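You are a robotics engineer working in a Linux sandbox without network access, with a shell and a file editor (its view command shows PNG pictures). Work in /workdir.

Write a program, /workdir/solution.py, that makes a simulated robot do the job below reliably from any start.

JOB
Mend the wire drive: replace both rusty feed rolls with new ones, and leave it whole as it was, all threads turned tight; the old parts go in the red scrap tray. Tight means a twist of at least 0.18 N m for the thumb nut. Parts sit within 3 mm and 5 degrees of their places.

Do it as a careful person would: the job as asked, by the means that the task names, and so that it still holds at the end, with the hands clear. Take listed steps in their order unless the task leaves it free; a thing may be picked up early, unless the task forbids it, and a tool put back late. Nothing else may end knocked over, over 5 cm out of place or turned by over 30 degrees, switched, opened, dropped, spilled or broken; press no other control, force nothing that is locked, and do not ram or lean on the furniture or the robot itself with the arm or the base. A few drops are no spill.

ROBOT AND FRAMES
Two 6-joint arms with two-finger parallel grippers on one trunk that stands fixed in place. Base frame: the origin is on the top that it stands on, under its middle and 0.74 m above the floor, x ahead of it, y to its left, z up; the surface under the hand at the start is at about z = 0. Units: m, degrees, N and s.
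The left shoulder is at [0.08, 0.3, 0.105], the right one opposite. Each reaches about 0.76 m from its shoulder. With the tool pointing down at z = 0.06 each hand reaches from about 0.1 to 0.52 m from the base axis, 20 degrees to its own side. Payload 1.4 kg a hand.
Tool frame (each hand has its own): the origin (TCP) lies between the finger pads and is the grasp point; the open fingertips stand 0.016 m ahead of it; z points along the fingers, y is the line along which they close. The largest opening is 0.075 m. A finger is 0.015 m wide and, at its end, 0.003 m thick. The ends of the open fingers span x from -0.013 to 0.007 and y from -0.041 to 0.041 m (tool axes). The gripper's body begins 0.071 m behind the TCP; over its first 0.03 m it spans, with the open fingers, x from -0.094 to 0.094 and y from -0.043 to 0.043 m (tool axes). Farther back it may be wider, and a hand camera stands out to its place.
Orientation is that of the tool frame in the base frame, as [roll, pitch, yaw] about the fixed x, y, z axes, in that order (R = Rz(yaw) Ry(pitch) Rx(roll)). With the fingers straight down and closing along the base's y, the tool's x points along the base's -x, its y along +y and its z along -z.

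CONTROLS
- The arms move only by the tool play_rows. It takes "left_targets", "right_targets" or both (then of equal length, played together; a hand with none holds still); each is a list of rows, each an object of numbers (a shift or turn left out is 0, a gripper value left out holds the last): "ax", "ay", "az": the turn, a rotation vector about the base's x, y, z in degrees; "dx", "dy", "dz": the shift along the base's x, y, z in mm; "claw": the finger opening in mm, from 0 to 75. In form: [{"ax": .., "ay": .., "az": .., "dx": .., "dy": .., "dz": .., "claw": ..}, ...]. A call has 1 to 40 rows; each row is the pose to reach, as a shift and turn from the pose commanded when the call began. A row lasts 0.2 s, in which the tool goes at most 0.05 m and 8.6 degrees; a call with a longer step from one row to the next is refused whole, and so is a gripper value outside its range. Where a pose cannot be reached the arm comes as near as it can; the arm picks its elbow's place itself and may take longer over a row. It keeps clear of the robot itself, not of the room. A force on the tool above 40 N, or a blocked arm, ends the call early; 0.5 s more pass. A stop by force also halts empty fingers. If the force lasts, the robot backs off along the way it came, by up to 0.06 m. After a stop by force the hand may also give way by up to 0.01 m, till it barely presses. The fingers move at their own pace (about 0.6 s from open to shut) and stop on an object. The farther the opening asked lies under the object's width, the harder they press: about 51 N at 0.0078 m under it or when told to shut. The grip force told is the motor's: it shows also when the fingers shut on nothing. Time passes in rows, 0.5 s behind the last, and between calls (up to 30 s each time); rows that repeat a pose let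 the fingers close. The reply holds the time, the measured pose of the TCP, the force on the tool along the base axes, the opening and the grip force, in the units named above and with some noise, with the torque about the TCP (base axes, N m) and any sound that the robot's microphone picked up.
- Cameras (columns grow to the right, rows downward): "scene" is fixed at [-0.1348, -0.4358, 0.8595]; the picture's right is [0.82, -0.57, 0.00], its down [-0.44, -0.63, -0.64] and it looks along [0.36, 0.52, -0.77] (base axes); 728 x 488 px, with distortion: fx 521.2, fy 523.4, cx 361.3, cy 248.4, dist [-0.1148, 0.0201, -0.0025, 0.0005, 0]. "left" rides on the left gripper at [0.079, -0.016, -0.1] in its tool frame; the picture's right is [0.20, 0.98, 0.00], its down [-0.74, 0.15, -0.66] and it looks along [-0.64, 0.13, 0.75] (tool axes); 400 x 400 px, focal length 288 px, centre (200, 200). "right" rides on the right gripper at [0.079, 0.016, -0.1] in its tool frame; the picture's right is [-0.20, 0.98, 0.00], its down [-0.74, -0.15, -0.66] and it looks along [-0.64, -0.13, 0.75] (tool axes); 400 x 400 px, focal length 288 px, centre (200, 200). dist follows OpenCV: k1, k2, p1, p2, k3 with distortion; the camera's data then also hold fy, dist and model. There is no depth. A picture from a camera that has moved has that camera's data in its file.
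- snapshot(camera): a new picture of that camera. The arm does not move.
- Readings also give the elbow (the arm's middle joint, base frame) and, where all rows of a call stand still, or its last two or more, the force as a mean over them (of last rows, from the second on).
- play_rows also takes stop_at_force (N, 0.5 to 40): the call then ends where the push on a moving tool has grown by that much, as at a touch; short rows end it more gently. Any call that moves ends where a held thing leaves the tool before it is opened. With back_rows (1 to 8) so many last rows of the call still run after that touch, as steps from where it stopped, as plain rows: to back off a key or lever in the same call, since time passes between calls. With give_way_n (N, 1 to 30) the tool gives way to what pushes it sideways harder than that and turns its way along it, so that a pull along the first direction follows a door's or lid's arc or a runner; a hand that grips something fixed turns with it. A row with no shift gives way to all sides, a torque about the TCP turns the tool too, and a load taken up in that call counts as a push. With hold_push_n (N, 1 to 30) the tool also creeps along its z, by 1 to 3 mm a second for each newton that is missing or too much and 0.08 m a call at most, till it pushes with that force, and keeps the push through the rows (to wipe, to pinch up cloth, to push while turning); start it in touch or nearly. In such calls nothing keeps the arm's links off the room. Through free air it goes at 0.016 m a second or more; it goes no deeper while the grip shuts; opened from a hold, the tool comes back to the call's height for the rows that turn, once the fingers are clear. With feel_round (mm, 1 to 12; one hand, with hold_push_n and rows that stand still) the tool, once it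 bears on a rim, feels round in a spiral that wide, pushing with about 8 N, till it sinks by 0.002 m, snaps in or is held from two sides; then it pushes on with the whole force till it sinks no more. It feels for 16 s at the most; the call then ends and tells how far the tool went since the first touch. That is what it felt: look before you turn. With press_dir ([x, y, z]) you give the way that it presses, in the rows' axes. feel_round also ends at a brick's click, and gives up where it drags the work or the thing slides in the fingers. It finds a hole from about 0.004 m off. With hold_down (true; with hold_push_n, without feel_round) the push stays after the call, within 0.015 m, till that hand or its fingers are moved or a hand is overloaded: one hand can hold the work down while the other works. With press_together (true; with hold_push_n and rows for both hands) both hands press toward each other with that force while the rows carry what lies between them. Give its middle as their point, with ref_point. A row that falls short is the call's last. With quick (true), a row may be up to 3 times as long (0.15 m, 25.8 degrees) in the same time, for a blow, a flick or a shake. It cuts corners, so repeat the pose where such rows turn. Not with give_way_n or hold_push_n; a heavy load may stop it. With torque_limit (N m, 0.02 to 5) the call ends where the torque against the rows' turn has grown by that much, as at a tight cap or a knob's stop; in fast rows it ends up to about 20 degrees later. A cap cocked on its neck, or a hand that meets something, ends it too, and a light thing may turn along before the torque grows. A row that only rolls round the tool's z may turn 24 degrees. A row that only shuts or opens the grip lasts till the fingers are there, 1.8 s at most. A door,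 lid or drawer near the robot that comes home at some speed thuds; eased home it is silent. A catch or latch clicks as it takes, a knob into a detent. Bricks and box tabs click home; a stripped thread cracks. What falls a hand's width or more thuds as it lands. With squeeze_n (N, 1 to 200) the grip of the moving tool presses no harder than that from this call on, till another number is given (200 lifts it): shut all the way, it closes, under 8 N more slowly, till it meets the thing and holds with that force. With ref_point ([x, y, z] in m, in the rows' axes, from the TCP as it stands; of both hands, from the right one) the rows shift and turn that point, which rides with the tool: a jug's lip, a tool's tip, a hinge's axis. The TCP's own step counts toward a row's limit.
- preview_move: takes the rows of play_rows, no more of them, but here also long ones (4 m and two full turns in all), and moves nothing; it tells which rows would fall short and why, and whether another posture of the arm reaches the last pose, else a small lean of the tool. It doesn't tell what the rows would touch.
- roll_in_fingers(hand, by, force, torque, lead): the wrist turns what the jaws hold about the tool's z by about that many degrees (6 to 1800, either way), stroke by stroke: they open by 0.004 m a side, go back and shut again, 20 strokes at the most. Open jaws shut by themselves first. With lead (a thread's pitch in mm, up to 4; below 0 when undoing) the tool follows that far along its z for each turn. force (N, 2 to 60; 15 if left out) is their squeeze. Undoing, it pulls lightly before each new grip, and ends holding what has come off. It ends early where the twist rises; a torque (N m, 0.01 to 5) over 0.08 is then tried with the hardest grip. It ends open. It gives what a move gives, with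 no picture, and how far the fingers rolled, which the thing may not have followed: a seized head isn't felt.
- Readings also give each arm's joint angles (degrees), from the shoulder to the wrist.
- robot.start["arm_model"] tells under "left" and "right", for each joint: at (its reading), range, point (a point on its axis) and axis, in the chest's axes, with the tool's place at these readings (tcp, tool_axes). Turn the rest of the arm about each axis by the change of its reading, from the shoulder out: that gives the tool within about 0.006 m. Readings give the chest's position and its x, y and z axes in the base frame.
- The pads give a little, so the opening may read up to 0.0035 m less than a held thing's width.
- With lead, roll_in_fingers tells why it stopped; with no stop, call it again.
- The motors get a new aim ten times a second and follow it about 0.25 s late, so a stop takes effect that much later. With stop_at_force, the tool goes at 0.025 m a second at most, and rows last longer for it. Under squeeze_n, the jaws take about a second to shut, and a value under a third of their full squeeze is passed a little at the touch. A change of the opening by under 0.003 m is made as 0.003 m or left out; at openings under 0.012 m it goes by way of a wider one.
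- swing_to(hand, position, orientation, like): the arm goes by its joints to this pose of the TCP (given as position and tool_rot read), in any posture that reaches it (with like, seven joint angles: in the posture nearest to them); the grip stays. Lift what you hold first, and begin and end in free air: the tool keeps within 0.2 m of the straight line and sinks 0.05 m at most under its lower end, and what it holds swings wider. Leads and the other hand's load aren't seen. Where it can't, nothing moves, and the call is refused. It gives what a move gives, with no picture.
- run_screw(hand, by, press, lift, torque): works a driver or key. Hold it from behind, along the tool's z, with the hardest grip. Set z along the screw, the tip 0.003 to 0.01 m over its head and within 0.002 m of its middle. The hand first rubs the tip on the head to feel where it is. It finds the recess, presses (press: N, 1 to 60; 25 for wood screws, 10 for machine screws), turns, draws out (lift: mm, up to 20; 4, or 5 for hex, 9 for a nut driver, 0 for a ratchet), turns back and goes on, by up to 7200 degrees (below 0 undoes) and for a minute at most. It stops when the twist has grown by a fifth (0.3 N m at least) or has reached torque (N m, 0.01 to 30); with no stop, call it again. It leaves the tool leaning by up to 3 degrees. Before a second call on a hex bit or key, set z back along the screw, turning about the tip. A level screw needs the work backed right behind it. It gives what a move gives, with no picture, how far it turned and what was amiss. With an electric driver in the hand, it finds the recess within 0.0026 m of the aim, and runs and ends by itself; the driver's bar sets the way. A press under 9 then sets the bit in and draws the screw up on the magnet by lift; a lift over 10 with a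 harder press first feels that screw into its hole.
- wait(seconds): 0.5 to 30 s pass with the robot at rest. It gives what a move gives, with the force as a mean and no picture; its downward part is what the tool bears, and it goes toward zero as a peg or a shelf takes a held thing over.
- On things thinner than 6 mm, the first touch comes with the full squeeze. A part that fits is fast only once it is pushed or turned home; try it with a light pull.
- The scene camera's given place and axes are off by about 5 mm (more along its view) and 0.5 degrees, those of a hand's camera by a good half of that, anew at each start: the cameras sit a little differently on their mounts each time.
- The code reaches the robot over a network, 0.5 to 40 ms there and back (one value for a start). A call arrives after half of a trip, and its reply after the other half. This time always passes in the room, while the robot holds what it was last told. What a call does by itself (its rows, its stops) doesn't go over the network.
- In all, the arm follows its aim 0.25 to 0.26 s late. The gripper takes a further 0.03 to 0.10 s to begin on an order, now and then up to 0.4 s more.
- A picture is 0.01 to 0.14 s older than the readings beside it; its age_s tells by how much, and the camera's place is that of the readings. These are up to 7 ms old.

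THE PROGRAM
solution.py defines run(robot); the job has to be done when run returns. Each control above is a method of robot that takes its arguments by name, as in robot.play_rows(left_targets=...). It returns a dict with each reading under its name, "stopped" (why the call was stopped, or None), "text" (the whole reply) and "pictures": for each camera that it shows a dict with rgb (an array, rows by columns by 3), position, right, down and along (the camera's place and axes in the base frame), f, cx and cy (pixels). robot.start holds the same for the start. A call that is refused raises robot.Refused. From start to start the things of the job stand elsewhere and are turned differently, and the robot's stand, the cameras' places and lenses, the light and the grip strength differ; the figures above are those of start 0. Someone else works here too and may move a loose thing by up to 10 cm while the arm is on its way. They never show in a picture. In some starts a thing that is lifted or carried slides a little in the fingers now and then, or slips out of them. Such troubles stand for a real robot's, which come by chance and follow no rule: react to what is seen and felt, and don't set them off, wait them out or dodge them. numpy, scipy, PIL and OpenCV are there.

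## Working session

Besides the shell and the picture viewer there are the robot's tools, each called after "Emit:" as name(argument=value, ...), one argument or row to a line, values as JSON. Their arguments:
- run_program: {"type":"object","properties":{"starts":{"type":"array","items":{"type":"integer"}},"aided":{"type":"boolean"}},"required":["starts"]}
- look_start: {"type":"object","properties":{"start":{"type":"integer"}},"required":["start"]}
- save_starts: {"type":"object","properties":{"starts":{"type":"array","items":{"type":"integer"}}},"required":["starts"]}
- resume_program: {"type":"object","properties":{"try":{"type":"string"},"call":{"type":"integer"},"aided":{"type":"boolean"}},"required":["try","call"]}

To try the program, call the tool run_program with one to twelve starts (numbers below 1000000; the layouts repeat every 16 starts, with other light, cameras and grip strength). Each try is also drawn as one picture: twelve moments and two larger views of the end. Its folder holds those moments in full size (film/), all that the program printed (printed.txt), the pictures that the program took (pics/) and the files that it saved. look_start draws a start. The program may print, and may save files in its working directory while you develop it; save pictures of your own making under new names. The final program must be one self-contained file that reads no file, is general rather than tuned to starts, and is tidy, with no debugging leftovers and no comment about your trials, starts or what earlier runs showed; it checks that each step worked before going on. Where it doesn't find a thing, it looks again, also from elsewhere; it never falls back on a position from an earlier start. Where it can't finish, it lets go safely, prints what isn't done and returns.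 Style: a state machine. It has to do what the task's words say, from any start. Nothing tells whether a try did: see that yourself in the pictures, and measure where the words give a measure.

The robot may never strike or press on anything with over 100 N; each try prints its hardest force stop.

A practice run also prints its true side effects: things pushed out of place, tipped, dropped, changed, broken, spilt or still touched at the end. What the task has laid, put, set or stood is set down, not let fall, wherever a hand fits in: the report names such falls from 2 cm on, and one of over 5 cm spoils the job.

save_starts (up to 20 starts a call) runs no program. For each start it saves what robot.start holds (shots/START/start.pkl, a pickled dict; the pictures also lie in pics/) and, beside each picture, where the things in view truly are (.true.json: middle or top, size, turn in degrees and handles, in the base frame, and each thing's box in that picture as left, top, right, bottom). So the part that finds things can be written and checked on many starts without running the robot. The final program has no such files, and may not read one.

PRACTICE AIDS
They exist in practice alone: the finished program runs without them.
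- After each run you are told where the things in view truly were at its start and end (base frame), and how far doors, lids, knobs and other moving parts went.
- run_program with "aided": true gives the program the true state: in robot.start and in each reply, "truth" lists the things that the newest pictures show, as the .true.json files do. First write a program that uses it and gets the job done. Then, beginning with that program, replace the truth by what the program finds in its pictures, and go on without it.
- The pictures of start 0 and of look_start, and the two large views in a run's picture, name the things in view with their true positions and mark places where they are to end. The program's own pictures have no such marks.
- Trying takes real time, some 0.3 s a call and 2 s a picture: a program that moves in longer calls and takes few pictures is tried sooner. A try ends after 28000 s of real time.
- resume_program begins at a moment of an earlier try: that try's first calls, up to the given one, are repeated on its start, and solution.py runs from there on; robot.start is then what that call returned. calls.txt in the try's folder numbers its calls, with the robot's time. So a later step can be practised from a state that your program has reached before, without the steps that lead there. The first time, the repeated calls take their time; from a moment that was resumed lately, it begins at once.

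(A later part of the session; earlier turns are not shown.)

```bash
cd /workdir; cat src/55_hands.py
```

```text
# ---------------------------------------------------------------------------
# Moving about, searching, taking and setting down
# ---------------------------------------------------------------------------

GRID = np.array([(x, y, 0.0) for x in np.arange(0.06, 0.53, 0.04) for y in np.arange(-0.6, 0.61, 0.04)])
AROUND = np.array([(x, y, 0.0) for x in (-1, 1) for y in (-1, 1)])
OPEN = 0.075
SQUEEZE = 50
AWKWARD = 12


class Hands:
    """Works with one arm at a time; the other rests aside."""

    def __init__(self, cell):
        self.cell = cell
        self.working = None

    def rest_pose(self, arm):
        yaw = 45 * np.sign(arm.foot[1])
        return pose(arm.foot + turn_z(yaw) @ [0.28, 0, 0.22], downward(yaw, 20))

    def rest(self):
        if self.working:
            self.travel(self.working, self.rest_pose(self.working))
        self.working = None

    def travel(self, arm, goal, opening=None):
        if self.working is not arm:
            self.rest()
        self.working = arm
        arm.forget_aim()
        hull = hand_hull(arm.mount, max(arm.width, opening or 0))
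        if arm.held:
            hull = np.vstack([hull, apply(inv(arm.grip), arm.held.kind.hull)])
        end, aside = arm.solve([goal, self.rest_pose(arm)], arm.chain.home)[0]
        for give, stops in itertools.product((0.0, 3 * MM), ([arm.posture, end], [arm.posture, aside, end])):
            legs = [find_way(arm, a, b, hull, self.cell.obstacles(), give) for a, b in zip(stops, stops[1:])]
            if all(leg is not None for leg in legs):
                return arm.go(np.vstack([arm.posture, *legs]), opening)
        raise Trouble("there is no free way for the %s hand" % arm.side)

    # Searching

    def view(self, point, arms=None, but=(), side=None):
        """Looks at a point, toward the heading side if one is given.  Gives the arm and its picture."""
        best = (np.inf, None, None)
        for arm in arms or self.cell.arms:
            goals, costs = [], []
            for yaw, lean, distance in itertools.product(range(0, 360, 20), (-15, 0, 15, 30), (0.2, 0.25, 0.32)):
                axes = downward(yaw, lean)
                ray = axes @ arm.mount[:3, :3] @ unit(np.array([0, -0.3, 1]))
                goals.append(pose(point - distance * ray - axes @ arm.mount[:3, 3], axes))
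                costs.append(8 * distance + lean / 40 + (0 if side is None else abs(wrap(yaw - side)) / 20))
            goals, costs = np.array(goals), np.array(costs) + 0.5 * (arm is not self.working)
            for near in point + 0.01 * (UP + AROUND):
                costs += 2.5 * (cast(self.cell.solids(but), near, (goals @ arm.mount)[:, :3, 3] - near)[0] < 1)
            costs += self.cell.rate(arm, goals, OPEN, margin=0.02) + np.where(goals[:, 2, 3] < 0.075, np.inf, 0)
            if costs.min() < best[0]:
                best = (costs.min(), arm, goals[costs.argmin()])
        if best[1] is None:
            return None, None
        self.travel(best[1], best[2], None if best[1].held else OPEN)
        return best[1], self.cell.look(best[1])

    def sweep(self, kind, height, near, first=()):
        """Looks wherever the kind's colour has shown, then all over the bench from the point near outward.

        Yields the arm and its picture at each stop.
        """
        cell = self.cell
        self.rest()
        hints, tried = [*first, *cell.overview(kind, height)], []
        unseen = np.array(sorted(GRID + height * UP, key=lambda point: gap(point, near)))
        unseen = unseen[np.all([s.distance(unseen) > 0 for s in cell.solids() + cell.furniture], axis=0)]
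        cell.glimpses = []
        while len(unseen):
            hints = [point for seen, point in cell.glimpses if seen is kind] + hints
            hints = [p for p in hints if cell.is_new(kind, p) and all(gap(p, q) > 0.02 for q in tried)]
            cell.glimpses = []
            point, unseen = (hints[0], unseen) if hints else (unseen[0], unseen[1:])
            tried.append(point)
            note("search", kind.name, point / MM, len(hints), len(unseen))  # DBG
            arm, picture = self.view(point)
            if arm:
                if len(unseen):
                    unseen = unseen[~np.all([cell.visible(arm, picture, unseen + 0.02 * d) for d in AROUND], axis=0)]
                yield arm, picture

    def examine(self, thing, point):
        """Looks at a patch from three sides.  If it is the missing thing, that is found."""
        cell, kind = self.cell, thing.kind
        arms, side, sights = None, None, []
        for off in (70, -70, 0):
            arm, picture = self.view(point, arms, side=side)
            if arm is None or thing.T is not None:
                return
            sights.append(cell.sight(arm, picture, kind))
            if arms is None:
                arms, front = [arm], heading(arm.pose[:3, 1]) - 90
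                nearby = [blob for blob in sights[0].blobs() if gap(blob, point) < 0.02 + kind.radius]
                point = min(nearby, key=lambda blob: gap(blob, point), default=point)
            side = front + off
        T = recognise(sights, kind, point, [(cell.drive @ seat)[:3, 3] for seat in NUT.seats])
        if T is not None and cell.is_new(kind, apply(T, kind.middle)):
            cell.found(thing, T)

    def find(self, thing):
        """Searches for a missing thing, first under the place where it was last seen.  True if it is found."""
        cell, kind = self.cell, thing.kind
        count, examined = len(cell.missing(kind)), []
        lost = thing.last_seen is not None and kind in PARTS
        near = flat((cell.drive if thing.last_seen is None else thing.last_seen)[:3, 3])
        under = near + (0.3 - cast(cell.solids() + [BENCH], near + 0.3 * UP, -UP[None])[0][0] + kind.top / 2) * UP
        for arm, picture in self.sweep(kind, kind.top, near, [under] if lost else []):
            for point in sorted(cell.sight(arm, picture, kind).blobs() if lost else [], key=lambda p: gap(p, near)):
                if (len(cell.missing(kind)) == count and on_bench(point) and cell.is_new(kind, point)
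                        and all(gap(point, other) > 0.02 for other in examined)):
                    examined.append(point)
                    self.examine(thing, point)
            if len(cell.missing(kind)) < count:
                return True
        return False

    # Taking

    def vain(self, thing, arm, goals):
        """The cost of tool poses for being near those that have been tried on a thing in vain."""
        return sum(4 * np.exp(-np.linalg.norm((goals - goal) * [1.5, 1.5, 1.5, 30], axis=(1, 2)) ** 2)
                   for hand, goal in thing.tried if hand is arm)

    def choose_grip(self, thing, options):
        """The best arm and grip for a thing, from options (arm, cost, grips).

        Grips that roll the hand, those from which the camera can't see the thing, and those tried in vain, are shunned.
        For a loose thing, none is better than a very awkward one.
        """
        cell, kind, T = self.cell, thing.kind, self.cell.resting(thing)
        top = flat(apply(T, kind.middle)) + (apply(T, kind.hull)[:, 2].max() + 1 * MM) * UP
        best = (np.inf, None, None)
        for arm, cost, grips in options:
            grips = np.array([grip for grip in grips if (T @ grip)[2, 2] < -0.64 and abs((T @ grip)[2, 1]) < 0.6])
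            if cost < best[0] and len(grips):
                goals = T @ grips
                costs = cost + (goals[:, 2, 1] / 0.25) ** 2 + cell.rate(arm, goals, span(kind, grips[0]) + SLACK, [thing])
                costs += 3 * (cast(cell.solids([thing]), top, (goals @ arm.mount)[:, :3, 3] + 0.03 * UP - top)[0] < 1)
                costs += self.vain(thing, arm, goals)
                costs[(costs > cost + AWKWARD) & (thing.seat is None)] = np.inf
                if costs.min() < best[0]:
                    best = (costs.min(), arm, grips[costs.argmin()])
        note("grip for", kind.name, best[0], best[1] and (best[1].side, "rel lean %.0f" % angle_between(best[2][:3, 2], -UP), "world lean %.0f" % angle_between((T @ best[2])[:3, 2], -UP), "heading %.0f" % (heading((T @ best[2])[:3, 1]) - 90), span(kind, best[2])))  # DBG
        return best[1:]

    def hover(self, arm, where, offset, tolerance):
        """Brings the tool to that offset from where(), looking and correcting till it is there."""
        for _ in range(5):
            arm.line(shifted(where(), offset))
            if arm.lag[2] > 0.012:
                raise Trouble("something is in the way of the %s hand" % arm.side)
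            arm.steady(tolerance / 2)
            self.cell.look(arm)
            error = where()[:3, 3] + offset - arm.pose[:3, 3]
            note("hover error", error / MM, angle_between(where()[:3, 2], arm.pose[:3, 2]))  # DBG
            miss = max(np.linalg.norm(error[:2]) / tolerance, abs(error[2]) / (3 * MM))
            if miss < 1:
                return
        if miss > 2:
            raise Trouble("the %s hand does not get to its place" % arm.side)

    def reach_for(self, thing, arm, grip):
        """Brings the open fingers round a thing, from above and square to the line along which they close."""
        cell, kind = self.cell, thing.kind
        first = cell.pose_of(thing)
        goal, arm.span = first @ grip, span(kind, grip)
        thing.tried.append((arm, goal))

        def where():
            T = cell.pose_of(thing)
            if T is None or gap(T[:3, 3], first[:3, 3]) > 0.015:
                raise Trouble("the %s is not where it was" % kind.name)
            if kind is not GUARD:
                T = pose(T[:3, 3], turn_between(first[:3, 2], T[:3, 2]) @ first[:3, :3])
            resting = shifted(T @ grip, (cell.resting(thing) - T)[:3, 3])
            if clearance(resting[None], hand_hull(arm.mount, arm.span + SLACK), cell.obstacles([thing]))[0][0] < -3 * MM:
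                raise Trouble("there is less room round the %s than it seemed" % kind.name)
            return T @ grip

        away = unit(UP - goal[2, 1] * goal[:3, 1])
        clear = apply(first, kind.hull)[:, 2].max() - apply(goal, TIP_CORNERS)[:, 2].min() + 6 * MM
        stops = np.array([shifted(goal, clear * away + more * UP) for more in np.arange(0.025, 0.15, 0.01)])
        room = clearance(stops, hand_hull(arm.mount, OPEN), cell.obstacles([thing]))[0]
        self.travel(arm, stops[np.minimum(room, 6 * MM).argmax()], OPEN)
        cell.look(arm)
        if thing.T is not None and not thing.in_view or thing.seat is not None and not arm.sees_drive:
            raise Trouble("the %s can't be made out" % kind.name)
        arm.stay(claw=arm.span + SLACK)
        self.hover(arm, where, clear * away, 1.5 * MM)
        arm.line(where(), 0.008)
        note("down lag", arm.lag / MM)  # DBG
        arm.steady(1 * MM, 1 * MM, 3)
        note("down lag then", arm.lag / MM)  # DBG
        if arm.lag[2] > 4 * MM:
            raise Trouble("the fingers do not get down beside the %s" % kind.name)

    def close_on(self, arm, thing):
        arm.stay(claw=0, squeeze_n=SQUEEZE)
        arm.stay(2)
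        if not arm.grips:
            note("width", arm.width)  # DBG
            raise Trouble("the fingers did not get the %s" % thing.kind.name)

    def comes_off(self, arm):
        """Pulls lightly on the gripped part.  If it stays, the pull is taken off again."""
        level = arm.pose[2, 3]
        arm.shift(9 * MM * UP)
        note("pull from z %.1f" % (level / MM), "rose %.1f" % ((arm.pose[2, 3] - level) / MM), "lag", arm.lag / MM, arm.width)  # DBG
        if arm.pose[2, 3] - level > 2.5 * MM:
            return True
        arm.shift(-9 * MM * UP)
        return False

    def lift(self, arm, thing, height, grip):
        """Lifts the gripped thing straight up.  A round thing's frame is turned to face the hand."""
        yaw = min(thing.kind.yaws, key=lambda yaw: abs(wrap(heading(grip[:3, 1]) - 90 - yaw)))
        arm.held, arm.grip = thing, pose(axes=turn_z(-yaw)) @ grip
        thing.seat, thing.T, thing.rise, thing.tried = None, None, 0.0, []
        thing.fast = thing.in_the_way = False
        if arm.rise(height, 4 * MM) < height - 0.012:
            raise Trouble("the %s can't be lifted clear" % thing.kind.name)
        note("lifted lag", arm.lag / MM, arm.width)  # DBG
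        self.cell.look(arm)

    def pick_up(self, thing, arm, grip):
        """Grips and lifts a thing.  A loose one that is not as it seemed will be looked at anew."""
        try:
            self.reach_for(thing, arm, grip)
            self.close_on(arm, thing)
        except Trouble:
            if thing.T is not None:
                thing.lose(thing.T)
            raise
        height = thing.kind.entry + 0.025 if thing.seat is not None or thing.in_the_way else 0.03
        self.lift(arm, thing, height, inv(self.cell.pose_of(thing)) @ arm.pose)

    def take(self, thing, use):
        """Takes a thing with a grip that suits its use; use(arm, lean) is the cost of that.

        If no such grip can be had, the thing is first laid where and how one can.
        """
        kind = thing.kind
        for _ in range(5):
            arm, grip = self.choose_grip(thing, [
                (arm, use(arm, lean) + abs(lean - 10) / 50, [grasp(kind, yaw, lean) for yaw in kind.yaws])
                for arm, lean in itertools.product(self.cell.arms, kind.leans)])
            if arm:
                self.pick_up(thing, arm, grip)
                return arm
            self.move(thing, use)
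            if self.cell.missing(kind) and not self.find(self.cell.missing(kind)[0]) or self.cell.pose_of(thing) is None:
                break
        raise Trouble("the %s can't be taken as it is needed" % kind.name)

    def move(self, thing, use=None):
        """Lays a thing on a free spot, as upright as can be.

        If it is hemmed in, a neighbour is moved instead; failing that, it is dragged into the open.
        """
        cell = self.cell
        middle = apply(cell.pose_of(thing), thing.kind.middle)
        apart = {other: min(s.distance(middle) for s in placed(other.kind.solids, other.T))
                 for other in cell.all(*PARTS) if other is not thing and other.T is not None}
        for mover in [thing] + sorted((other for other in apart if apart[other] < 0.07), key=apart.get):
            arm, grip = self.choose_grip(mover, [(arm, max(lean - 30, 0) / 10 + lean / 50, grips)
                                                 for lean, grips in makeshift_grips(mover.kind) for arm in cell.arms])
            if arm:
                self.pick_up(mover, arm, grip)
                return self.park(arm, use if mover is thing else None)
        self.drag(thing)

    def choose_drag(self, thing):
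        """The best arm to drag a thing, the pose of its shut fingers on the thing, and the way to go."""
        cell = self.cell
        points, solids = apply(cell.resting(thing), thing.kind.hull), cell.solids([thing]) + cell.furniture
        level = points[:, 2].max()
        upper = points[points[:, 2] > level - 0.01]
        middle, best = upper.mean(0), (np.inf, None, None, None)

        def room(places):
            return np.min([s.distance(places, under=False).min(-1) for s in solids], axis=0)

        for out, share, arm in itertools.product(range(0, 360, 20), (0.2, 0.55), cell.arms):
            way = turn_z(out) @ [0.06, 0, 0]
            if thing.seat is None and room(points + way / 3) > min(room(points), 0.0) and on_bench(middle + 1.5 * way):
                spot = flat(middle + share * (upper[(upper @ way).argmax()] - middle)) + level * UP
                goals = np.array([touch(spot, turn(np.radians(slant) * unit(np.cross(UP, way))) @ downward(yaw))
                                  for slant in (0, 15, 25, 35, 45) for yaw in range(0, 360, 20)])
                spare = room(apply_all(goals, hand_hull(arm.mount, 0.0)))
                costs = cell.rate(arm, pose(way) @ goals, 0.0, [thing]) + self.vain(thing, arm, goals)
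                costs += 3 * share + 4 * np.exp(-spare / 0.008) + 4 * np.exp(-room(points + way) / 0.03)
                costs[(spare < 5 * MM) | (arm.solve(goals, arm.chain.home)[1] > 0.3 * MM)] = np.inf
                if costs.min() < best[0]:
                    best = (costs.min(), arm, goals[costs.argmin()], way)
        note("drag", thing.kind.name, best[0], best[1] and (best[1].side, best[2][:3, 3] / MM, best[2][:3, 2] * 100, heading(-best[2][:3, 0]), best[3] / MM))  # DBG
        if best[1] is None:
            thing.tried = []
            raise Trouble("no hand can get at the %s" % thing.kind.name)
        return best[1:]

    def drag(self, thing):
        """Reaches in over a loose thing, presses lightly on it with the shut fingertips, and draws it out."""
        cell, T = self.cell, thing.T
        arm, goal, way = self.choose_drag(thing)
        thing.tried.append((arm, goal))
        self.travel(arm, shifted(goal, way + 0.035 * UP), OPEN)
        cell.look(arm)
        if thing.T is None or gap(thing.T[:3, 3], T[:3, 3]) > 0.015:
            raise Trouble("the %s is not where it was" % thing.kind.name)
        over = shifted(goal, (thing.T - T)[:3, 3] + 7 * MM * UP)
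        arm.stay(claw=0, squeeze_n=SQUEEZE)
        arm.line(shifted(over, way))
        arm.steady(2 * MM)
        try:
            arm.line(over, 0.01)
            arm.steady(1 * MM, tries=2)
            self.lower(arm, 0.018, 6 * MM)
        finally:
            thing.lose(shifted(T, way))
            arm.shift(way, 0.006)
        arm.relax()
        arm.rise(0.04)

    def back_off(self, arm):
        """Draws the hand up out of trouble, with its part if it still has that and the part comes free."""
        cell, thing = self.cell, arm.held
        T, arm.held = thing and cell.pose_of(thing), None
        arm.relax()
        if thing:
            arm.stay(3, claw=0)
            seats = [k for k, seat in enumerate(thing.kind.seats)
                     if np.linalg.norm((cell.drive @ seat - T)[:3, 3] * [1, 1, 0.4]) < 6 * MM]
            if arm.width < 5 * MM:
                thing.lose(T)
            elif seats and not self.comes_off(arm):
                thing.seat, thing.rise = seats[0], T[2, 3] - (cell.drive @ thing.kind.seats[seats[0]])[2, 3]
            else:
                arm.held, arm.span = thing, arm.width + 1 * MM
        if not arm.held:
            arm.stay(claw=min(arm.width + SLACK, OPEN))
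        arm.rise(np.clip(0.2 - arm.pose[2, 3], 0.0, 0.04))
        cell.look(arm)

    # Setting down

    def placing(self, arm, kind, grip, T, but=(), yaws=None):
        """The cost of the best turn in which a thing can be brought to T, and that turn."""
        turns = [pose(axes=turn_z(yaw)) for yaw in yaws or kind.yaws]
        costs = self.cell.rate(arm, [T @ Z @ grip for Z in turns], kind.opening, but)
        return costs.min(), turns[costs.argmin()]

    def lower(self, arm, depth, press=3 * MM, step=3 * MM):
        """Goes down till the tool trails its aim by press more than in free air.  False if it met nothing."""
        floor, free = arm.pose[2, 3] - depth, np.inf
        while arm.pose[2, 3] > floor:
            arm.shift(-step * UP)
            note("lower z %.1f" % (arm.pose[2, 3] / MM), "lag", arm.lag / MM, "F", arm.reply[arm.side + "_contact_force"])  # DBG
            free = min(free, arm.lag[2])
            if arm.lag[2] - free > press:
                return True
            if arm.lag[2] - free < 1 * MM:
                arm.correct(0.5 * MM, np.inf)
        return False

    def open_up(self, arm, kind):
        arm.stay(claw=arm.span + SLACK)
        arm.rise(kind.height - kind.tips_at + 0.015)

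    def let_go(self, arm, seat=None):
        """Takes the pressure off, opens the fingers and draws them up.  A thing set down askew will topple."""
        thing, T = arm.held, self.cell.pose_of(arm.held)
        arm.relax()
        thing.seat, thing.T = seat, T if seat is None else None
        if seat is None and tilt_of(T) > 20:
            thing.lose(T)
        arm.held = None
        self.open_up(arm, thing.kind)

    def set_down(self, arm, where):
        """Sets the held thing down at the pose where()."""
        self.travel(arm, shifted(where() @ arm.grip, 0.04 * UP))
        self.cell.look(arm)
        arm.line(shifted(where() @ arm.grip, 0.01 * UP))
        arm.steady(2 * MM)
        if not self.lower(arm, 0.025):
            raise Trouble("there is nothing to set the %s on" % arm.held.kind.name)
        note("set down at", self.cell.pose_of(arm.held)[:3, 3] / MM)  # DBG
        self.let_go(arm)
        self.cell.look(arm)

    def free_places(self, arm, kind):
        """Poses on the bench where a thing would lie free, x about away from the arm, and the cost of each."""
        cell = self.cell
        spots = np.vstack([GRID, GRID + [0.02, 0.02, 0]])
        places = np.array([pose(spot, turn_z(heading(spot - arm.foot) + off))
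                           for spot in spots if gap(spot, arm.foot) < 0.55 for off in (-95, -70, -35, 0, 35, 70, 95)])
        points = apply_all(places, kind.outline)
        room = np.min([s.distance(points).min(1) for s in cell.obstacles()[:-1]], axis=0)
        inside = np.minimum(0.6 - np.abs(points[..., 1]), np.minimum(points[..., 0] - 0.1, 0.5 - points[..., 0])).min(1)
        free = (room > 0.012) & (inside > 0) & (cell.behind(points) == 0)
        taken_here = np.linalg.norm((places[free, :3, 3] - arm.pose[:3, 3])[:, :2], axis=1) < kind.radius
        return places[free], 4 * np.exp(-room[free] / 0.035) + np.exp(-inside[free] / 0.04) + 4 * taken_here

    def stances(self, arm):
        """The ways in which the held thing could stand on a place, the hand facing along x; the most upright first."""
        kind = arm.held.kind
        yield pose(axes=turn_z(min((0, 180), key=lambda yaw: abs(wrap(heading(arm.grip[:3, 1]) - 90 - yaw)))))
        leaning = [pose(axes=downward(0, lean) @ arm.grip[:3, :3].T) for lean in (-40, -33, -25, -10, 10, 25, 35, 43)]
        for T in sorted(leaning, key=tilt_of):
            yield shifted(T, -flat(apply(T, kind.middle)) - apply(T, kind.hull)[:, 2].min() * UP)

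    def fetching(self, arm, places, fetchers):
        """The cost of taking the held thing up again from each place."""
        kind, costs = arm.held.kind, np.full(len(places), np.inf)
        for hand, lean, later in fetchers:
            turns = [0 if hand is arm or kind is GUARD else heading(T[:3, 3] - hand.foot) - heading(T[:3, 0])
                     for T in places]
            goals = [T @ grasp(kind, yaw, lean) for T, yaw in zip(places, turns)]
            costs = np.minimum(costs, later + self.cell.rate(hand, goals, kind.opening))
        return costs

    def choose_place(self, arm, use):
        """Where and how to lay the held thing so that it can be taken again for its use."""
        cell, kind = self.cell, arm.held.kind
        places, costs = self.free_places(arm, kind)
        fetchers = [(hand, lean, use(hand, lean)) for hand, lean in itertools.product(cell.arms, kind.leans)] if use else []
        fetchers = [fetcher for fetcher in fetchers if fetcher[2] < np.inf]
        reach = [np.linalg.norm(places[:, :3, 3] - hand.foot, axis=1) for hand, _, _ in fetchers or [(arm, 0, 0)]]
        for stance in self.stances(arm):
            if (stance @ arm.grip)[2, 2] < -0.6:
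                laying = costs + cell.rate(arm, places @ stance @ arm.grip, arm.span + SLACK, margin=-3 * MM)
                order = [k for k in np.argsort(laying + (np.min(reach, axis=0) / 0.4) ** 6) if laying[k] < np.inf]
                for some in np.array_split(order, len(order) // 200 + 1) if order else ():
                    later = self.fetching(arm, places[some] @ stance, fetchers) if fetchers and not tilt_of(stance) else 0
                    if (laying[some] + later).min() < np.inf:
                        return places[some[(laying[some] + later).argmin()]], stance
                if order:
                    return places[order[0]], stance
        raise Trouble("there is no free spot for the %s" % kind.name)

    def park(self, arm, use=None):
        """Sets the held thing down on a free spot."""
        cell, kind = self.cell, arm.held.kind
        place, stance = self.choose_place(arm, use)
        note("park", kind.name, place[:3, 3] / MM, heading(place[:3, 0]), "tilt %.0f" % tilt_of(stance))  # DBG

        def where():
            if min(s.distance(apply(place, kind.outline)).min() for s in cell.obstacles()[:-1]) < 4 * MM:
                raise Trouble("the spot for the %s is not free" % kind.name)
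            return place @ stance

        self.set_down(arm, where)
```

```bash
cd /workdir; cat src/58_fit.py src/60_job.py
```

```text
# ---------------------------------------------------------------------------
# Work on the drive
# ---------------------------------------------------------------------------

PITCH = 1.25 * MM
THREAD = 6 * MM
# The hardest push on the guard (N), and how far beyond it the soft arm may be sent for that.
HARDEST, FARTHEST = 34.0, 0.1
CLICKS = {"snap", "click"}
# The twist of a nut (N m, beyond the wrist's friction): the one aimed at, and the least that will do.
FIRM, TIGHT = 0.36, 0.27


class Fitter(Hands):
    """Puts parts on their seats and turns the nuts."""

    def seating(self, kind, seat):
        """The cost of each way to grip a part that is to go on that seat."""
        T = self.cell.drive @ kind.seats[seat]
        but = [thing for thing in self.cell.all(kind) if thing.seat == seat]
        if kind is NUT:
            turner = self.stroke(seat)[0]
            return lambda arm, lean: 0.0 if arm is turner and not lean else np.inf
        return lambda arm, lean: self.placing(arm, kind, grasp(kind, 0, lean), T, but)[0]

    def line_up(self, arm, seat, yaws=None):
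        """Brings the held part just over its pin.  Gives where(), the tool's pose with the part seated."""
        cell, kind = self.cell, arm.held.kind
        Z = self.placing(arm, kind, arm.grip, cell.drive @ kind.seats[seat], yaws=yaws)[1]

        def where():
            return cell.drive @ kind.seats[seat] @ Z @ arm.grip

        self.travel(arm, shifted(where(), (kind.entry + 0.025) * UP))
        cell.look(arm)
        if not (arm.sees_drive and arm.held.in_view):
            raise Trouble("the %s can't be made out beside its seat" % kind.name)
        self.hover(arm, where, (kind.entry + 4 * MM) * UP, 0.8 * MM)
        return where

    def rub(self, arm, radius, spin):
        """Moves the tool round a small level circle, and turns it to and fro by spin."""
        start = arm.goal
        axis = apply(start, PINCH)
        arm.follow([shifted(turned_about(start, axis, turn_z(spin * np.sin(np.radians(a)))), turn_z(1.25 * a) @ [radius, 0, 0])
                    for a in range(30, 361, 30)] + [start])

    def slide_on(self, arm, where):
        """Lowers the held part down its pin, rubbing it round where it catches.  True if it gets to its seat."""
        kind = arm.held.kind
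        near = 4 * MM if kind is GUARD else 1.2 * MM
        self.lower(arm, 0.04, 5 * MM, 2 * MM)
        for radius in np.array([2, 3, 3, 4, 5]) * MM:
            note("left", (arm.pose[:3, 3] - where()[:3, 3]) / MM)  # DBG
            off = arm.pose[:3, 3] - where()[:3, 3]
            if off[2] < near:
                break
            begun = off[2] < kind.entry - 4 * MM
            arm.shift((arm.lag[2] - (11 if begun else 6) * MM) * UP - (0 if begun else 0.6) * flat(off))
            self.rub(arm, radius, 1.5 if kind is GUARD else 8)
            if arm.lag[2] < (9 if begun else 4.5) * MM:
                arm.relax()
                self.lower(arm, 0.04, 5 * MM, 2 * MM)
            self.cell.look(arm)
        return arm.pose[2, 3] - where()[2, 3] < near

    def put_on(self, arm, seat):
        """Puts the held roll or guard on its seat."""
        thing = arm.held
        for _ in range(3):
            where = self.line_up(arm, seat)
            arm.heard.clear()
            if self.slide_on(arm, where):
                self.let_go(arm, seat)
                thing.fast = thing.kind is not GUARD or bool(arm.heard & CLICKS)
                self.cell.look(arm)
                return
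            arm.relax()
            arm.rise(where()[2, 3] + thing.kind.entry + 0.012 - arm.pose[2, 3])
        raise Trouble("the %s does not go down on its seat" % thing.kind.name)

    def press_home(self, guard, off_centre):
        """Presses on the guard's handle with the shut fingertips, ever harder.  True once the latch is heard."""
        cell = self.cell
        spot = np.array([0, off_centre, GUARD.height])
        options = [(arm, touch(spot, downward(yaw, lean)))
                   for arm in cell.arms for yaw in range(-60, 61, 20) for lean in (0, 10, 20, 30)]
        costs = [cell.rate(arm, [cell.pose_of(guard) @ T], 0.0, [guard])[0] + angle_between(T[:3, 2], -UP) / 30
                 + 0.5 * (arm is not self.working) for arm, T in options]
        arm, T = options[int(np.argmin(costs))]
        note("press with", arm.side, min(costs), angle_between(T[:3, 2], -UP), heading(-T[:3, 0]))  # DBG

        def where():
            return cell.pose_of(guard) @ T

        self.travel(arm, shifted(where(), 0.025 * UP), OPEN)
        cell.look(arm)
        arm.stay(claw=0, squeeze_n=SQUEEZE)
        self.hover(arm, where, 8 * MM * UP, 1.5 * MM)
        arm.heard.clear()
        while (not arm.heard & CLICKS and arm.force[2] < HARDEST and arm.lag[2] < FARTHEST
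               and arm.pose[2, 3] > where()[2, 3] - 0.012):
            arm.shift(-3.5 * MM * UP)
            note("press", (arm.pose[:3, 3] - where()[:3, 3]) / MM, "lag", arm.lag / MM, arm.reply[arm.side + "_contact_force"], arm.torque)  # DBG
        note("snapped", arm.heard, arm.lag / MM)  # DBG
        arm.relax()
        arm.rise(0.025)
        return bool(arm.heard & CLICKS)

    # Nuts

    def stroke(self, seat):
        """The arm that turns the nut on that seat, and its yaws at the clockwise and the other end."""
        point = apply(self.cell.drive @ NUT.seats[seat] @ grasp(NUT, 0, 0), PINCH) + THREAD * UP
        yaws, options = np.arange(-100, 101, 5), []
        for arm in self.cell.arms:
            miss = arm.solve([arm.upright(point, yaw) for yaw in yaws], arm.chain.home)[1]
            for first, last in itertools.combinations(range(len(yaws)), 2):
                cost = miss[first:last + 1].max() / 0.003 + 100 / (yaws[last] - yaws[first]) + gap(arm.foot, point)
                options.append((cost, arm, yaws[first], yaws[last]))
        return min(options, key=lambda option: option[0])[1:]

    def on_seat(self, arm, seat, yaw):
        """An arm's yaw at a nut's seat, as a turn in the frame of that seat."""
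        T = self.cell.drive @ NUT.seats[seat]
        return heading(T[:3, 3] - arm.foot) + yaw - heading(T[:3, 0])

    def turn_back(self, arm, yaw):
        """Opens the fingers and turns the wrist back, centring it on the stud as the last stroke felt it."""
        arm.shift(0.4 * flat(arm.lag), claw=NUT.opening)
        arm.twist(yaw)
        arm.steady(1 * MM, 1 * MM, 3)

    def unscrew(self, nut):
        """Undoes the nut stroke by stroke, till it follows a light pull.  It ends in the hand."""
        arm, low, high = self.stroke(nut.seat)
        note("stroke", arm.side, low, high)  # DBG
        self.reach_for(nut, arm, grasp(NUT, self.on_seat(arm, nut.seat, low), 0))
        nut.fast = False
        for _ in range(8 * 360 // (high - low)):
            self.close_on(arm, nut)
            arm.twist(high, PITCH)
            nut.rise = min(THREAD, nut.rise + PITCH * (high - low) / 360)
            if self.comes_off(arm):
                self.lift(arm, nut, 0.02, grasp(NUT, 0, 0))
                return arm
            self.turn_back(arm, low)
        raise Trouble("a thumb nut does not come off")

    def screw_on(self, arm, seat):
        """Starts the held nut on its thread; a light pull tells whether it has caught."""
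        nut = arm.held
        _, low, high = self.stroke(seat)
        for _ in range(3):
            self.line_up(arm, seat, [self.on_seat(arm, seat, high)])
            self.lower(arm, 0.012, 4 * MM, 2 * MM)
            arm.twist(low, PITCH, torque_limit=0.25)
            arm.relax()
            if not self.comes_off(arm):
                self.let_go(arm, seat)
                nut.rise = THREAD - PITCH * (high - low) / 360
                return
            arm.shift(0.015 * UP)
        raise Trouble("a thumb nut does not catch its thread")

    def twist_on(self, arm, low, friction):
        """Turns the gripped nut on in small steps.  Gives the greatest twist felt at two steps running."""
        twists, borne = [0.0], 0.0
        nut_truth(arm)  # DBG
        while len(twists) < 24 and borne < FIRM and arm.yaw_of(arm.goal) > low + 3:
            arm.twist(arm.yaw_of(arm.goal) - 3, PITCH, 3)
            twists.append(arm.torque[2] - friction)
            borne = max(borne, min(twists[-2:]))
        note("twists", (np.array(twists) * 100).astype(int), "friction %.2f" % friction)  # DBG
        nut_truth(arm)  # DBG
        return borne

    def tighten(self, nut):
        """Runs the nut down stroke by stroke, and turns it on till the wrist feels a firm twist."""
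        arm, low, high = self.stroke(nut.seat)
        self.reach_for(nut, arm, grasp(NUT, self.on_seat(arm, nut.seat, high), 0))
        arm.twist(high - 6, step=3)
        frictions = [arm.torque[2]]
        for _ in range(9 * 360 // (high - low)):
            self.close_on(arm, nut)
            first = arm.yaw_of(arm.pose)
            arm.twist(low, PITCH * (nut.rise > 0), torque_limit=0.25)
            nut.rise -= PITCH * (first - arm.yaw_of(arm.pose)) / 360
            note("down stroke rise %.1f" % (nut.rise / MM), "lag", arm.lag / MM, arm.torque, arm.width)  # DBG
            if not arm.reply["stopped"]:
                frictions.append(arm.torque[2])
            elif self.twist_on(arm, low, np.median(frictions)) > TIGHT:
                arm.relax()
                self.open_up(arm, NUT)
                if nut.rise > THREAD / 2:
                    self.unscrew(nut)
                    raise Trouble("a thumb nut jammed on its thread")
                nut.rise, nut.fast = 0.0, True
                return
            self.turn_back(arm, high)
        raise Trouble("a thumb nut does not come tight")


# ---------------------------------------------------------------------------
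# The job
# ---------------------------------------------------------------------------

class State(enum.Enum):
    PREPARE = enum.auto()
    FIND_DRIVE = enum.auto()
    FIND_PARTS = enum.auto()
    CLEAR_DRIVE = enum.auto()
    GUARD_OFF = enum.auto()
    NUT_OFF = enum.auto()
    SCRAP_ROLL = enum.auto()
    ROLL_ON = enum.auto()
    NUT_ON = enum.auto()
    TIGHTEN = enum.auto()
    GUARD_ON = enum.auto()
    PRESS_GUARD = enum.auto()
    INSPECT = enum.auto()
    RECOVER = enum.auto()
    PUT_ASIDE = enum.auto()
    GIVE_UP = enum.auto()
    REPORT = enum.auto()
    DONE = enum.auto()


class Job:
    """The state machine.  Each state is the method of its name, and gives the next state."""

    TRIES = 8
    SEARCHES = 3

    def __init__(self, robot):
        self.robot = robot
        self.cell = Cell(robot)
        self.hands = Fitter(self.cell)
        self.guard, self.tray = self.cell.all(GUARD, TRAY)
        self.troubles = dict.fromkeys(State, 0)
        self.vain_searches = 0
        self.state = State.PREPARE

    def run(self):
        while self.state is not State.DONE:
            checkpoint(self)  # DBG
            try:
                self.state = getattr(self, self.state.name.lower())()
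            except (Trouble, self.robot.Refused) as trouble:
                print("%s: %s" % (self.state.name, trouble))
                note("TROUBLE", self.state.name, trouble)  # DBG
                self.troubles[self.state] += 1
                self.state = State.RECOVER if self.troubles[self.state] < self.TRIES else State.GIVE_UP

    def seated(self, kind):
        return {thing.seat: thing for thing in self.cell.all(kind) if thing.seat is not None}

    def loose(self, kind):
        return [thing for thing in self.cell.all(kind) if thing.seat is None]

    def slack(self, kind):
        return [thing for thing in self.seated(kind).values() if not thing.fast]

    def is_scrapped(self, roll):
        """Whether a roll lies in the tray, or lay there when it was last made out."""
        T = roll.last_seen if roll in self.cell.missing(OLD_ROLL) and not roll.fallen else roll.T
        if T is None or self.tray.T is None:
            return False
        return (np.abs(apply(inv(self.tray.T) @ T, OLD_ROLL.middle)) < [0.045, 0.065, 0.036]).all()

    def wanted(self):
        """The things to be searched for, the largest first."""
        missing = [thing for thing in self.cell.missing(TRAY, *PARTS)
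                   if thing.kind is not OLD_ROLL or not self.is_scrapped(thing)]
        return sorted(missing, key=lambda thing: -thing.kind.radius)

    def in_the_way(self):
        return [thing for thing in self.cell.all(GUARD, NUT, NEW_ROLL) if thing.in_the_way]

    def next_step(self):
        cell = self.cell
        if cell.drive is None:
            return State.FIND_DRIVE
        if self.wanted():
            return State.FIND_PARTS
        if any(arm.held for arm in cell.arms):
            return State.PUT_ASIDE
        if self.in_the_way():
            return State.CLEAR_DRIVE
        if self.seated(OLD_ROLL) and self.seated(GUARD):
            return State.GUARD_OFF
        if set(self.seated(NUT)) & set(self.seated(OLD_ROLL)):
            return State.NUT_OFF
        if not all(self.is_scrapped(roll) for roll in cell.all(OLD_ROLL)):
            return State.SCRAP_ROLL
        if self.loose(NEW_ROLL) or self.slack(NEW_ROLL):
            return State.ROLL_ON
        if self.slack(NUT):
            return State.TIGHTEN
        if self.loose(NUT):
            return State.NUT_ON
        if self.loose(GUARD):
            return State.GUARD_ON
        return State.INSPECT if self.guard.fast else State.PRESS_GUARD

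    def prepare(self):
        for arm in self.cell.arms:
            mount, agreement = measure_mount(Picture(self.robot.start["pictures"][arm.side]), arm.side, arm.width)
            if agreement > 0.5:
                arm.mount = mount
        return State.FIND_DRIVE

    def find_drive(self):
        cell, hands = self.cell, self.hands
        for arm in cell.arms:
            hands.travel(arm, hands.rest_pose(arm))
        if not any(cell.drive is not None for _ in hands.sweep(GUARD, GUARD_SEAT * MM + GUARD.top, AHEAD)):
            return self.searched_in_vain("wire drive")
        for arm in sorted(cell.arms, key=lambda arm: arm is not hands.working):
            middle = apply(cell.drive, [0.02, 0, 0.1])
            for off in (0, 50, -50):
                hands.view(middle, [arm], [self.guard], heading(middle - arm.foot) + off)
        return self.next_step()

    def find_parts(self):
        """If a thing is nowhere to be seen, the guard may cover it.  A lost rusty roll does not hold up the rest."""
        cell, thing = self.cell, self.wanted()[0]
        if self.hands.find(thing):
            return self.next_step()
        thing.fallen = False
        if thing.kind is OLD_ROLL and self.vain_searches:
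            cell.things.remove(thing)
            return self.next_step()
        if self.guard.T is not None and not self.vain_searches and not any(arm.held for arm in cell.arms):
            self.hands.move(self.guard, self.hands.seating(GUARD, 0))
        return self.searched_in_vain(thing.kind.name)

    def searched_in_vain(self, name):
        print("the %s is nowhere to be seen" % name)
        self.vain_searches += 1
        return self.next_step() if self.vain_searches < self.SEARCHES else State.GIVE_UP

    def clear_drive(self):
        thing = self.in_the_way()[0]
        self.hands.move(thing, self.hands.seating(GUARD, 0) if thing is self.guard else None)
        return self.next_step()

    def guard_off(self):
        use = self.hands.seating(GUARD, 0)
        self.hands.park(self.hands.take(self.guard, use), use)
        return self.next_step()

    def nut_off(self):
        seat = min(set(self.seated(NUT)) & set(self.seated(OLD_ROLL)))
        arm = self.hands.unscrew(self.seated(NUT)[seat])
        self.hands.park(arm, self.hands.seating(NUT, seat))
        return self.next_step()

    def scrap_roll(self):
        cell, hands, tray = self.cell, self.hands, self.tray
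        roll = min((roll for roll in cell.all(OLD_ROLL) if not self.is_scrapped(roll)), key=lambda roll: roll.seat is not None)
        others = [(other.last_seen if other.T is None else other.T)[:3, 3]
                  for other in cell.all(OLD_ROLL) if self.is_scrapped(other)]
        spot = max((pose([0, y, 0.004]) for y in (-0.03, 0.03)),
                   key=lambda T: sum(gap((tray.T @ T)[:3, 3], other) for other in others))
        place = cell.resting(tray) @ spot

        def use(arm, lean):
            return hands.placing(arm, OLD_ROLL, grasp(OLD_ROLL, 0, lean), place)[0]

        if all(use(arm, lean) == np.inf for arm in cell.arms for lean in OLD_ROLL.leans):
            lying = [thing for thing in cell.all(GUARD, NUT, NEW_ROLL) if thing.T is not None]
            hands.move(min(lying, key=lambda thing: gap(thing.T[:3, 3], place[:3, 3]) - thing.kind.radius))
            raise Trouble("the way to the scrap tray had to be cleared")
        arm = hands.take(roll, use)
        Z = hands.placing(arm, OLD_ROLL, arm.grip, place)[1]

        def where():
            if tray.T is None or gap((tray.T @ spot)[:3, 3], place[:3, 3]) > 0.02:
                raise Trouble("the scrap tray is not where it was")
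            return tray.T @ spot @ Z

        hands.set_down(arm, where)
        return self.next_step()

    def roll_on(self):
        hands = self.hands
        roll = (self.slack(NEW_ROLL) + self.loose(NEW_ROLL))[0]
        free = {0, 1} - set(self.seated(NEW_ROLL))
        seat = roll.seat if roll.seat is not None else min(free)
        hands.put_on(hands.take(roll, hands.seating(NEW_ROLL, seat)), seat)
        return self.next_step()

    def nut_on(self):
        hands = self.hands
        seat = min({0, 1} - set(self.seated(NUT)))
        foot = hands.stroke(seat)[0].foot
        nut = min(self.loose(NUT), key=lambda nut: gap(nut.T[:3, 3], foot))
        hands.screw_on(hands.take(nut, hands.seating(NUT, seat)), seat)
        return self.next_step()

    def tighten(self):
        self.hands.tighten(self.slack(NUT)[0])
        return self.next_step()

    def guard_on(self):
        self.hands.put_on(self.hands.take(self.guard, self.hands.seating(GUARD, 0)), 0)
        return self.next_step()

    def press_guard(self):
        self.guard.fast = any(self.hands.press_home(self.guard, off) for off in (0.0, 0.016, -0.016))
        if not self.guard.fast:
            self.guard_on()
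            raise Trouble("the guard did not click home and was put on anew")
        return self.next_step()

    def inspect(self):
        cell, hands = self.cell, self.hands
        hands.view(self.tray.T[:3, 3], but=[self.tray] + cell.all(OLD_ROLL))
        for roll in cell.missing(OLD_ROLL):
            roll.fallen = True
            hands.find(roll)
        if self.next_step() is not State.INSPECT:
            raise Trouble("the scrap is not as it was left")
        hands.rest()
        return State.REPORT

    def recover(self):
        if self.hands.working:
            self.hands.back_off(self.hands.working)
        return self.next_step()

    def put_aside(self):
        for arm in self.cell.arms:
            if arm.held:
                self.hands.park(arm)
        return self.next_step()

    def give_up(self):
        for step in (self.recover, self.put_aside, self.hands.rest):
            try:
                step()
            except (Trouble, self.robot.Refused) as trouble:
                print("GIVE_UP: %s" % trouble)
        return State.REPORT

    def report(self):
        counts = {"rusty rolls in the tray": (sum(self.is_scrapped(roll) for roll in self.cell.all(OLD_ROLL)), 2),
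                  "new rolls on their shafts": (sum(roll.fast for roll in self.cell.all(NEW_ROLL)), 2),
                  "thumb nuts tight": (sum(nut.fast for nut in self.cell.all(NUT)), 2),
                  "guard clicked home": (self.guard.fast, 1)}
        for name, (done, due) in counts.items():
            print("%s: %s, %d of %d" % ("done" if done == due else "NOT DONE", name, done, due))
        return State.DONE


def run(robot):
    Job(robot).run()
```

```bash
cd /workdir; cat dev/pic.py; ls runs/043_start168/pics | sed -n 1,400p | grep png | tail -25 | tr '\n' ' '
```

```text
"""pic.py RUN cols size n[:tag] ...  -> dev/m.png ; pictures by call number, with the model's outline if a tag is given"""
exec(open('/workdir/dev/lib.py').read())
import json
def files(run):
    d=glob.glob(f'/workdir/runs/{run}*')[0] if not os.path.isdir(f'/workdir/runs/{run}') else f'/workdir/runs/{run}'
    ns=[int(l.split()[0]) for l in open(d+'/calls.txt') if 'snapshot' in l]
    fs=[f for f in sorted(glob.glob(d+'/pics/*.png'),key=lambda f:int(os.path.basename(f).split('_')[0])) if not os.path.basename(f).startswith('000')]
    return d,dict(zip(ns[-len(fs):],fs))
def load(f):
    j=json.load(open(f[:-4]+'.json')); j['rgb']=cv2.imread(f)[...,::-1]
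    for k in ('f','cx','cy'):
        if k not in j: print(j.keys())
    return Picture(j)
KIND={k.name:k for k in (GUARD,OLD_ROLL,NEW_ROLL,NUT,TRAY,BOARD)}
if __name__=='__main__':
    d,fs=files(sys.argv[1]); cols,size=int(sys.argv[2]),int(sys.argv[3]); kept=pickle.load(open(d+'/kept.pkl','rb')); ims=[]
    for a in sys.argv[4:]:
        n,_,tag=a.partition(':'); n=min(fs,key=lambda k:abs(k-int(n))); tag,_,zoom=tag.partition(':'); pic=load(fs[n]); s=2 if not zoom else 4
        im=(255*(bgr(pic,s)/255.)**0.7).astype(np.uint8)
        for k in [k for k in kept if k['n']==n and tag and k['tag'].replace(' ','_').startswith(tag)]:
            mask_gripper(pic,k['mount'],k['width'])
            solids=DRIVE if k['tag']=='drive' else KIND[k['held'] if k['tag']=='grip' else k['tag']].solids
            im=overlay(pic,solids,k['T'],s=s)
        if zoom: im=im[400:1200,400:1200].copy()
        f=size/max(im.shape[:2]); im=cv2.resize(im,None,fx=f,fy=f,interpolation=cv2.INTER_AREA); t=np.zeros((size,size,3),np.uint8); t[:im.shape[0],:im.shape[1]]=im[:size,:size]
        cv2.putText(t,a,(4,16),0,0.55,(0,255,0),2); ims.append(t)
    while len(ims)%cols: ims.append(np.zeros_like(ims[0]))
    cv2.imwrite('/workdir/dev/m.png',np.vstack([np.hstack(ims[i:i+cols]) for i in range(0,len(ims),cols)]))
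364_right.png 367_left.png 383_scene.png 385_left.png 387_left.png 389_left.png 391_left.png 393_left.png 397_left.png 401_left.png 404_left.png 410_left.png 416_left.png 418_scene.png 420_left.png 422_left.png 424_left.png 426_left.png 428_left.png 433_left.png 438_left.png 447_left.png 
```

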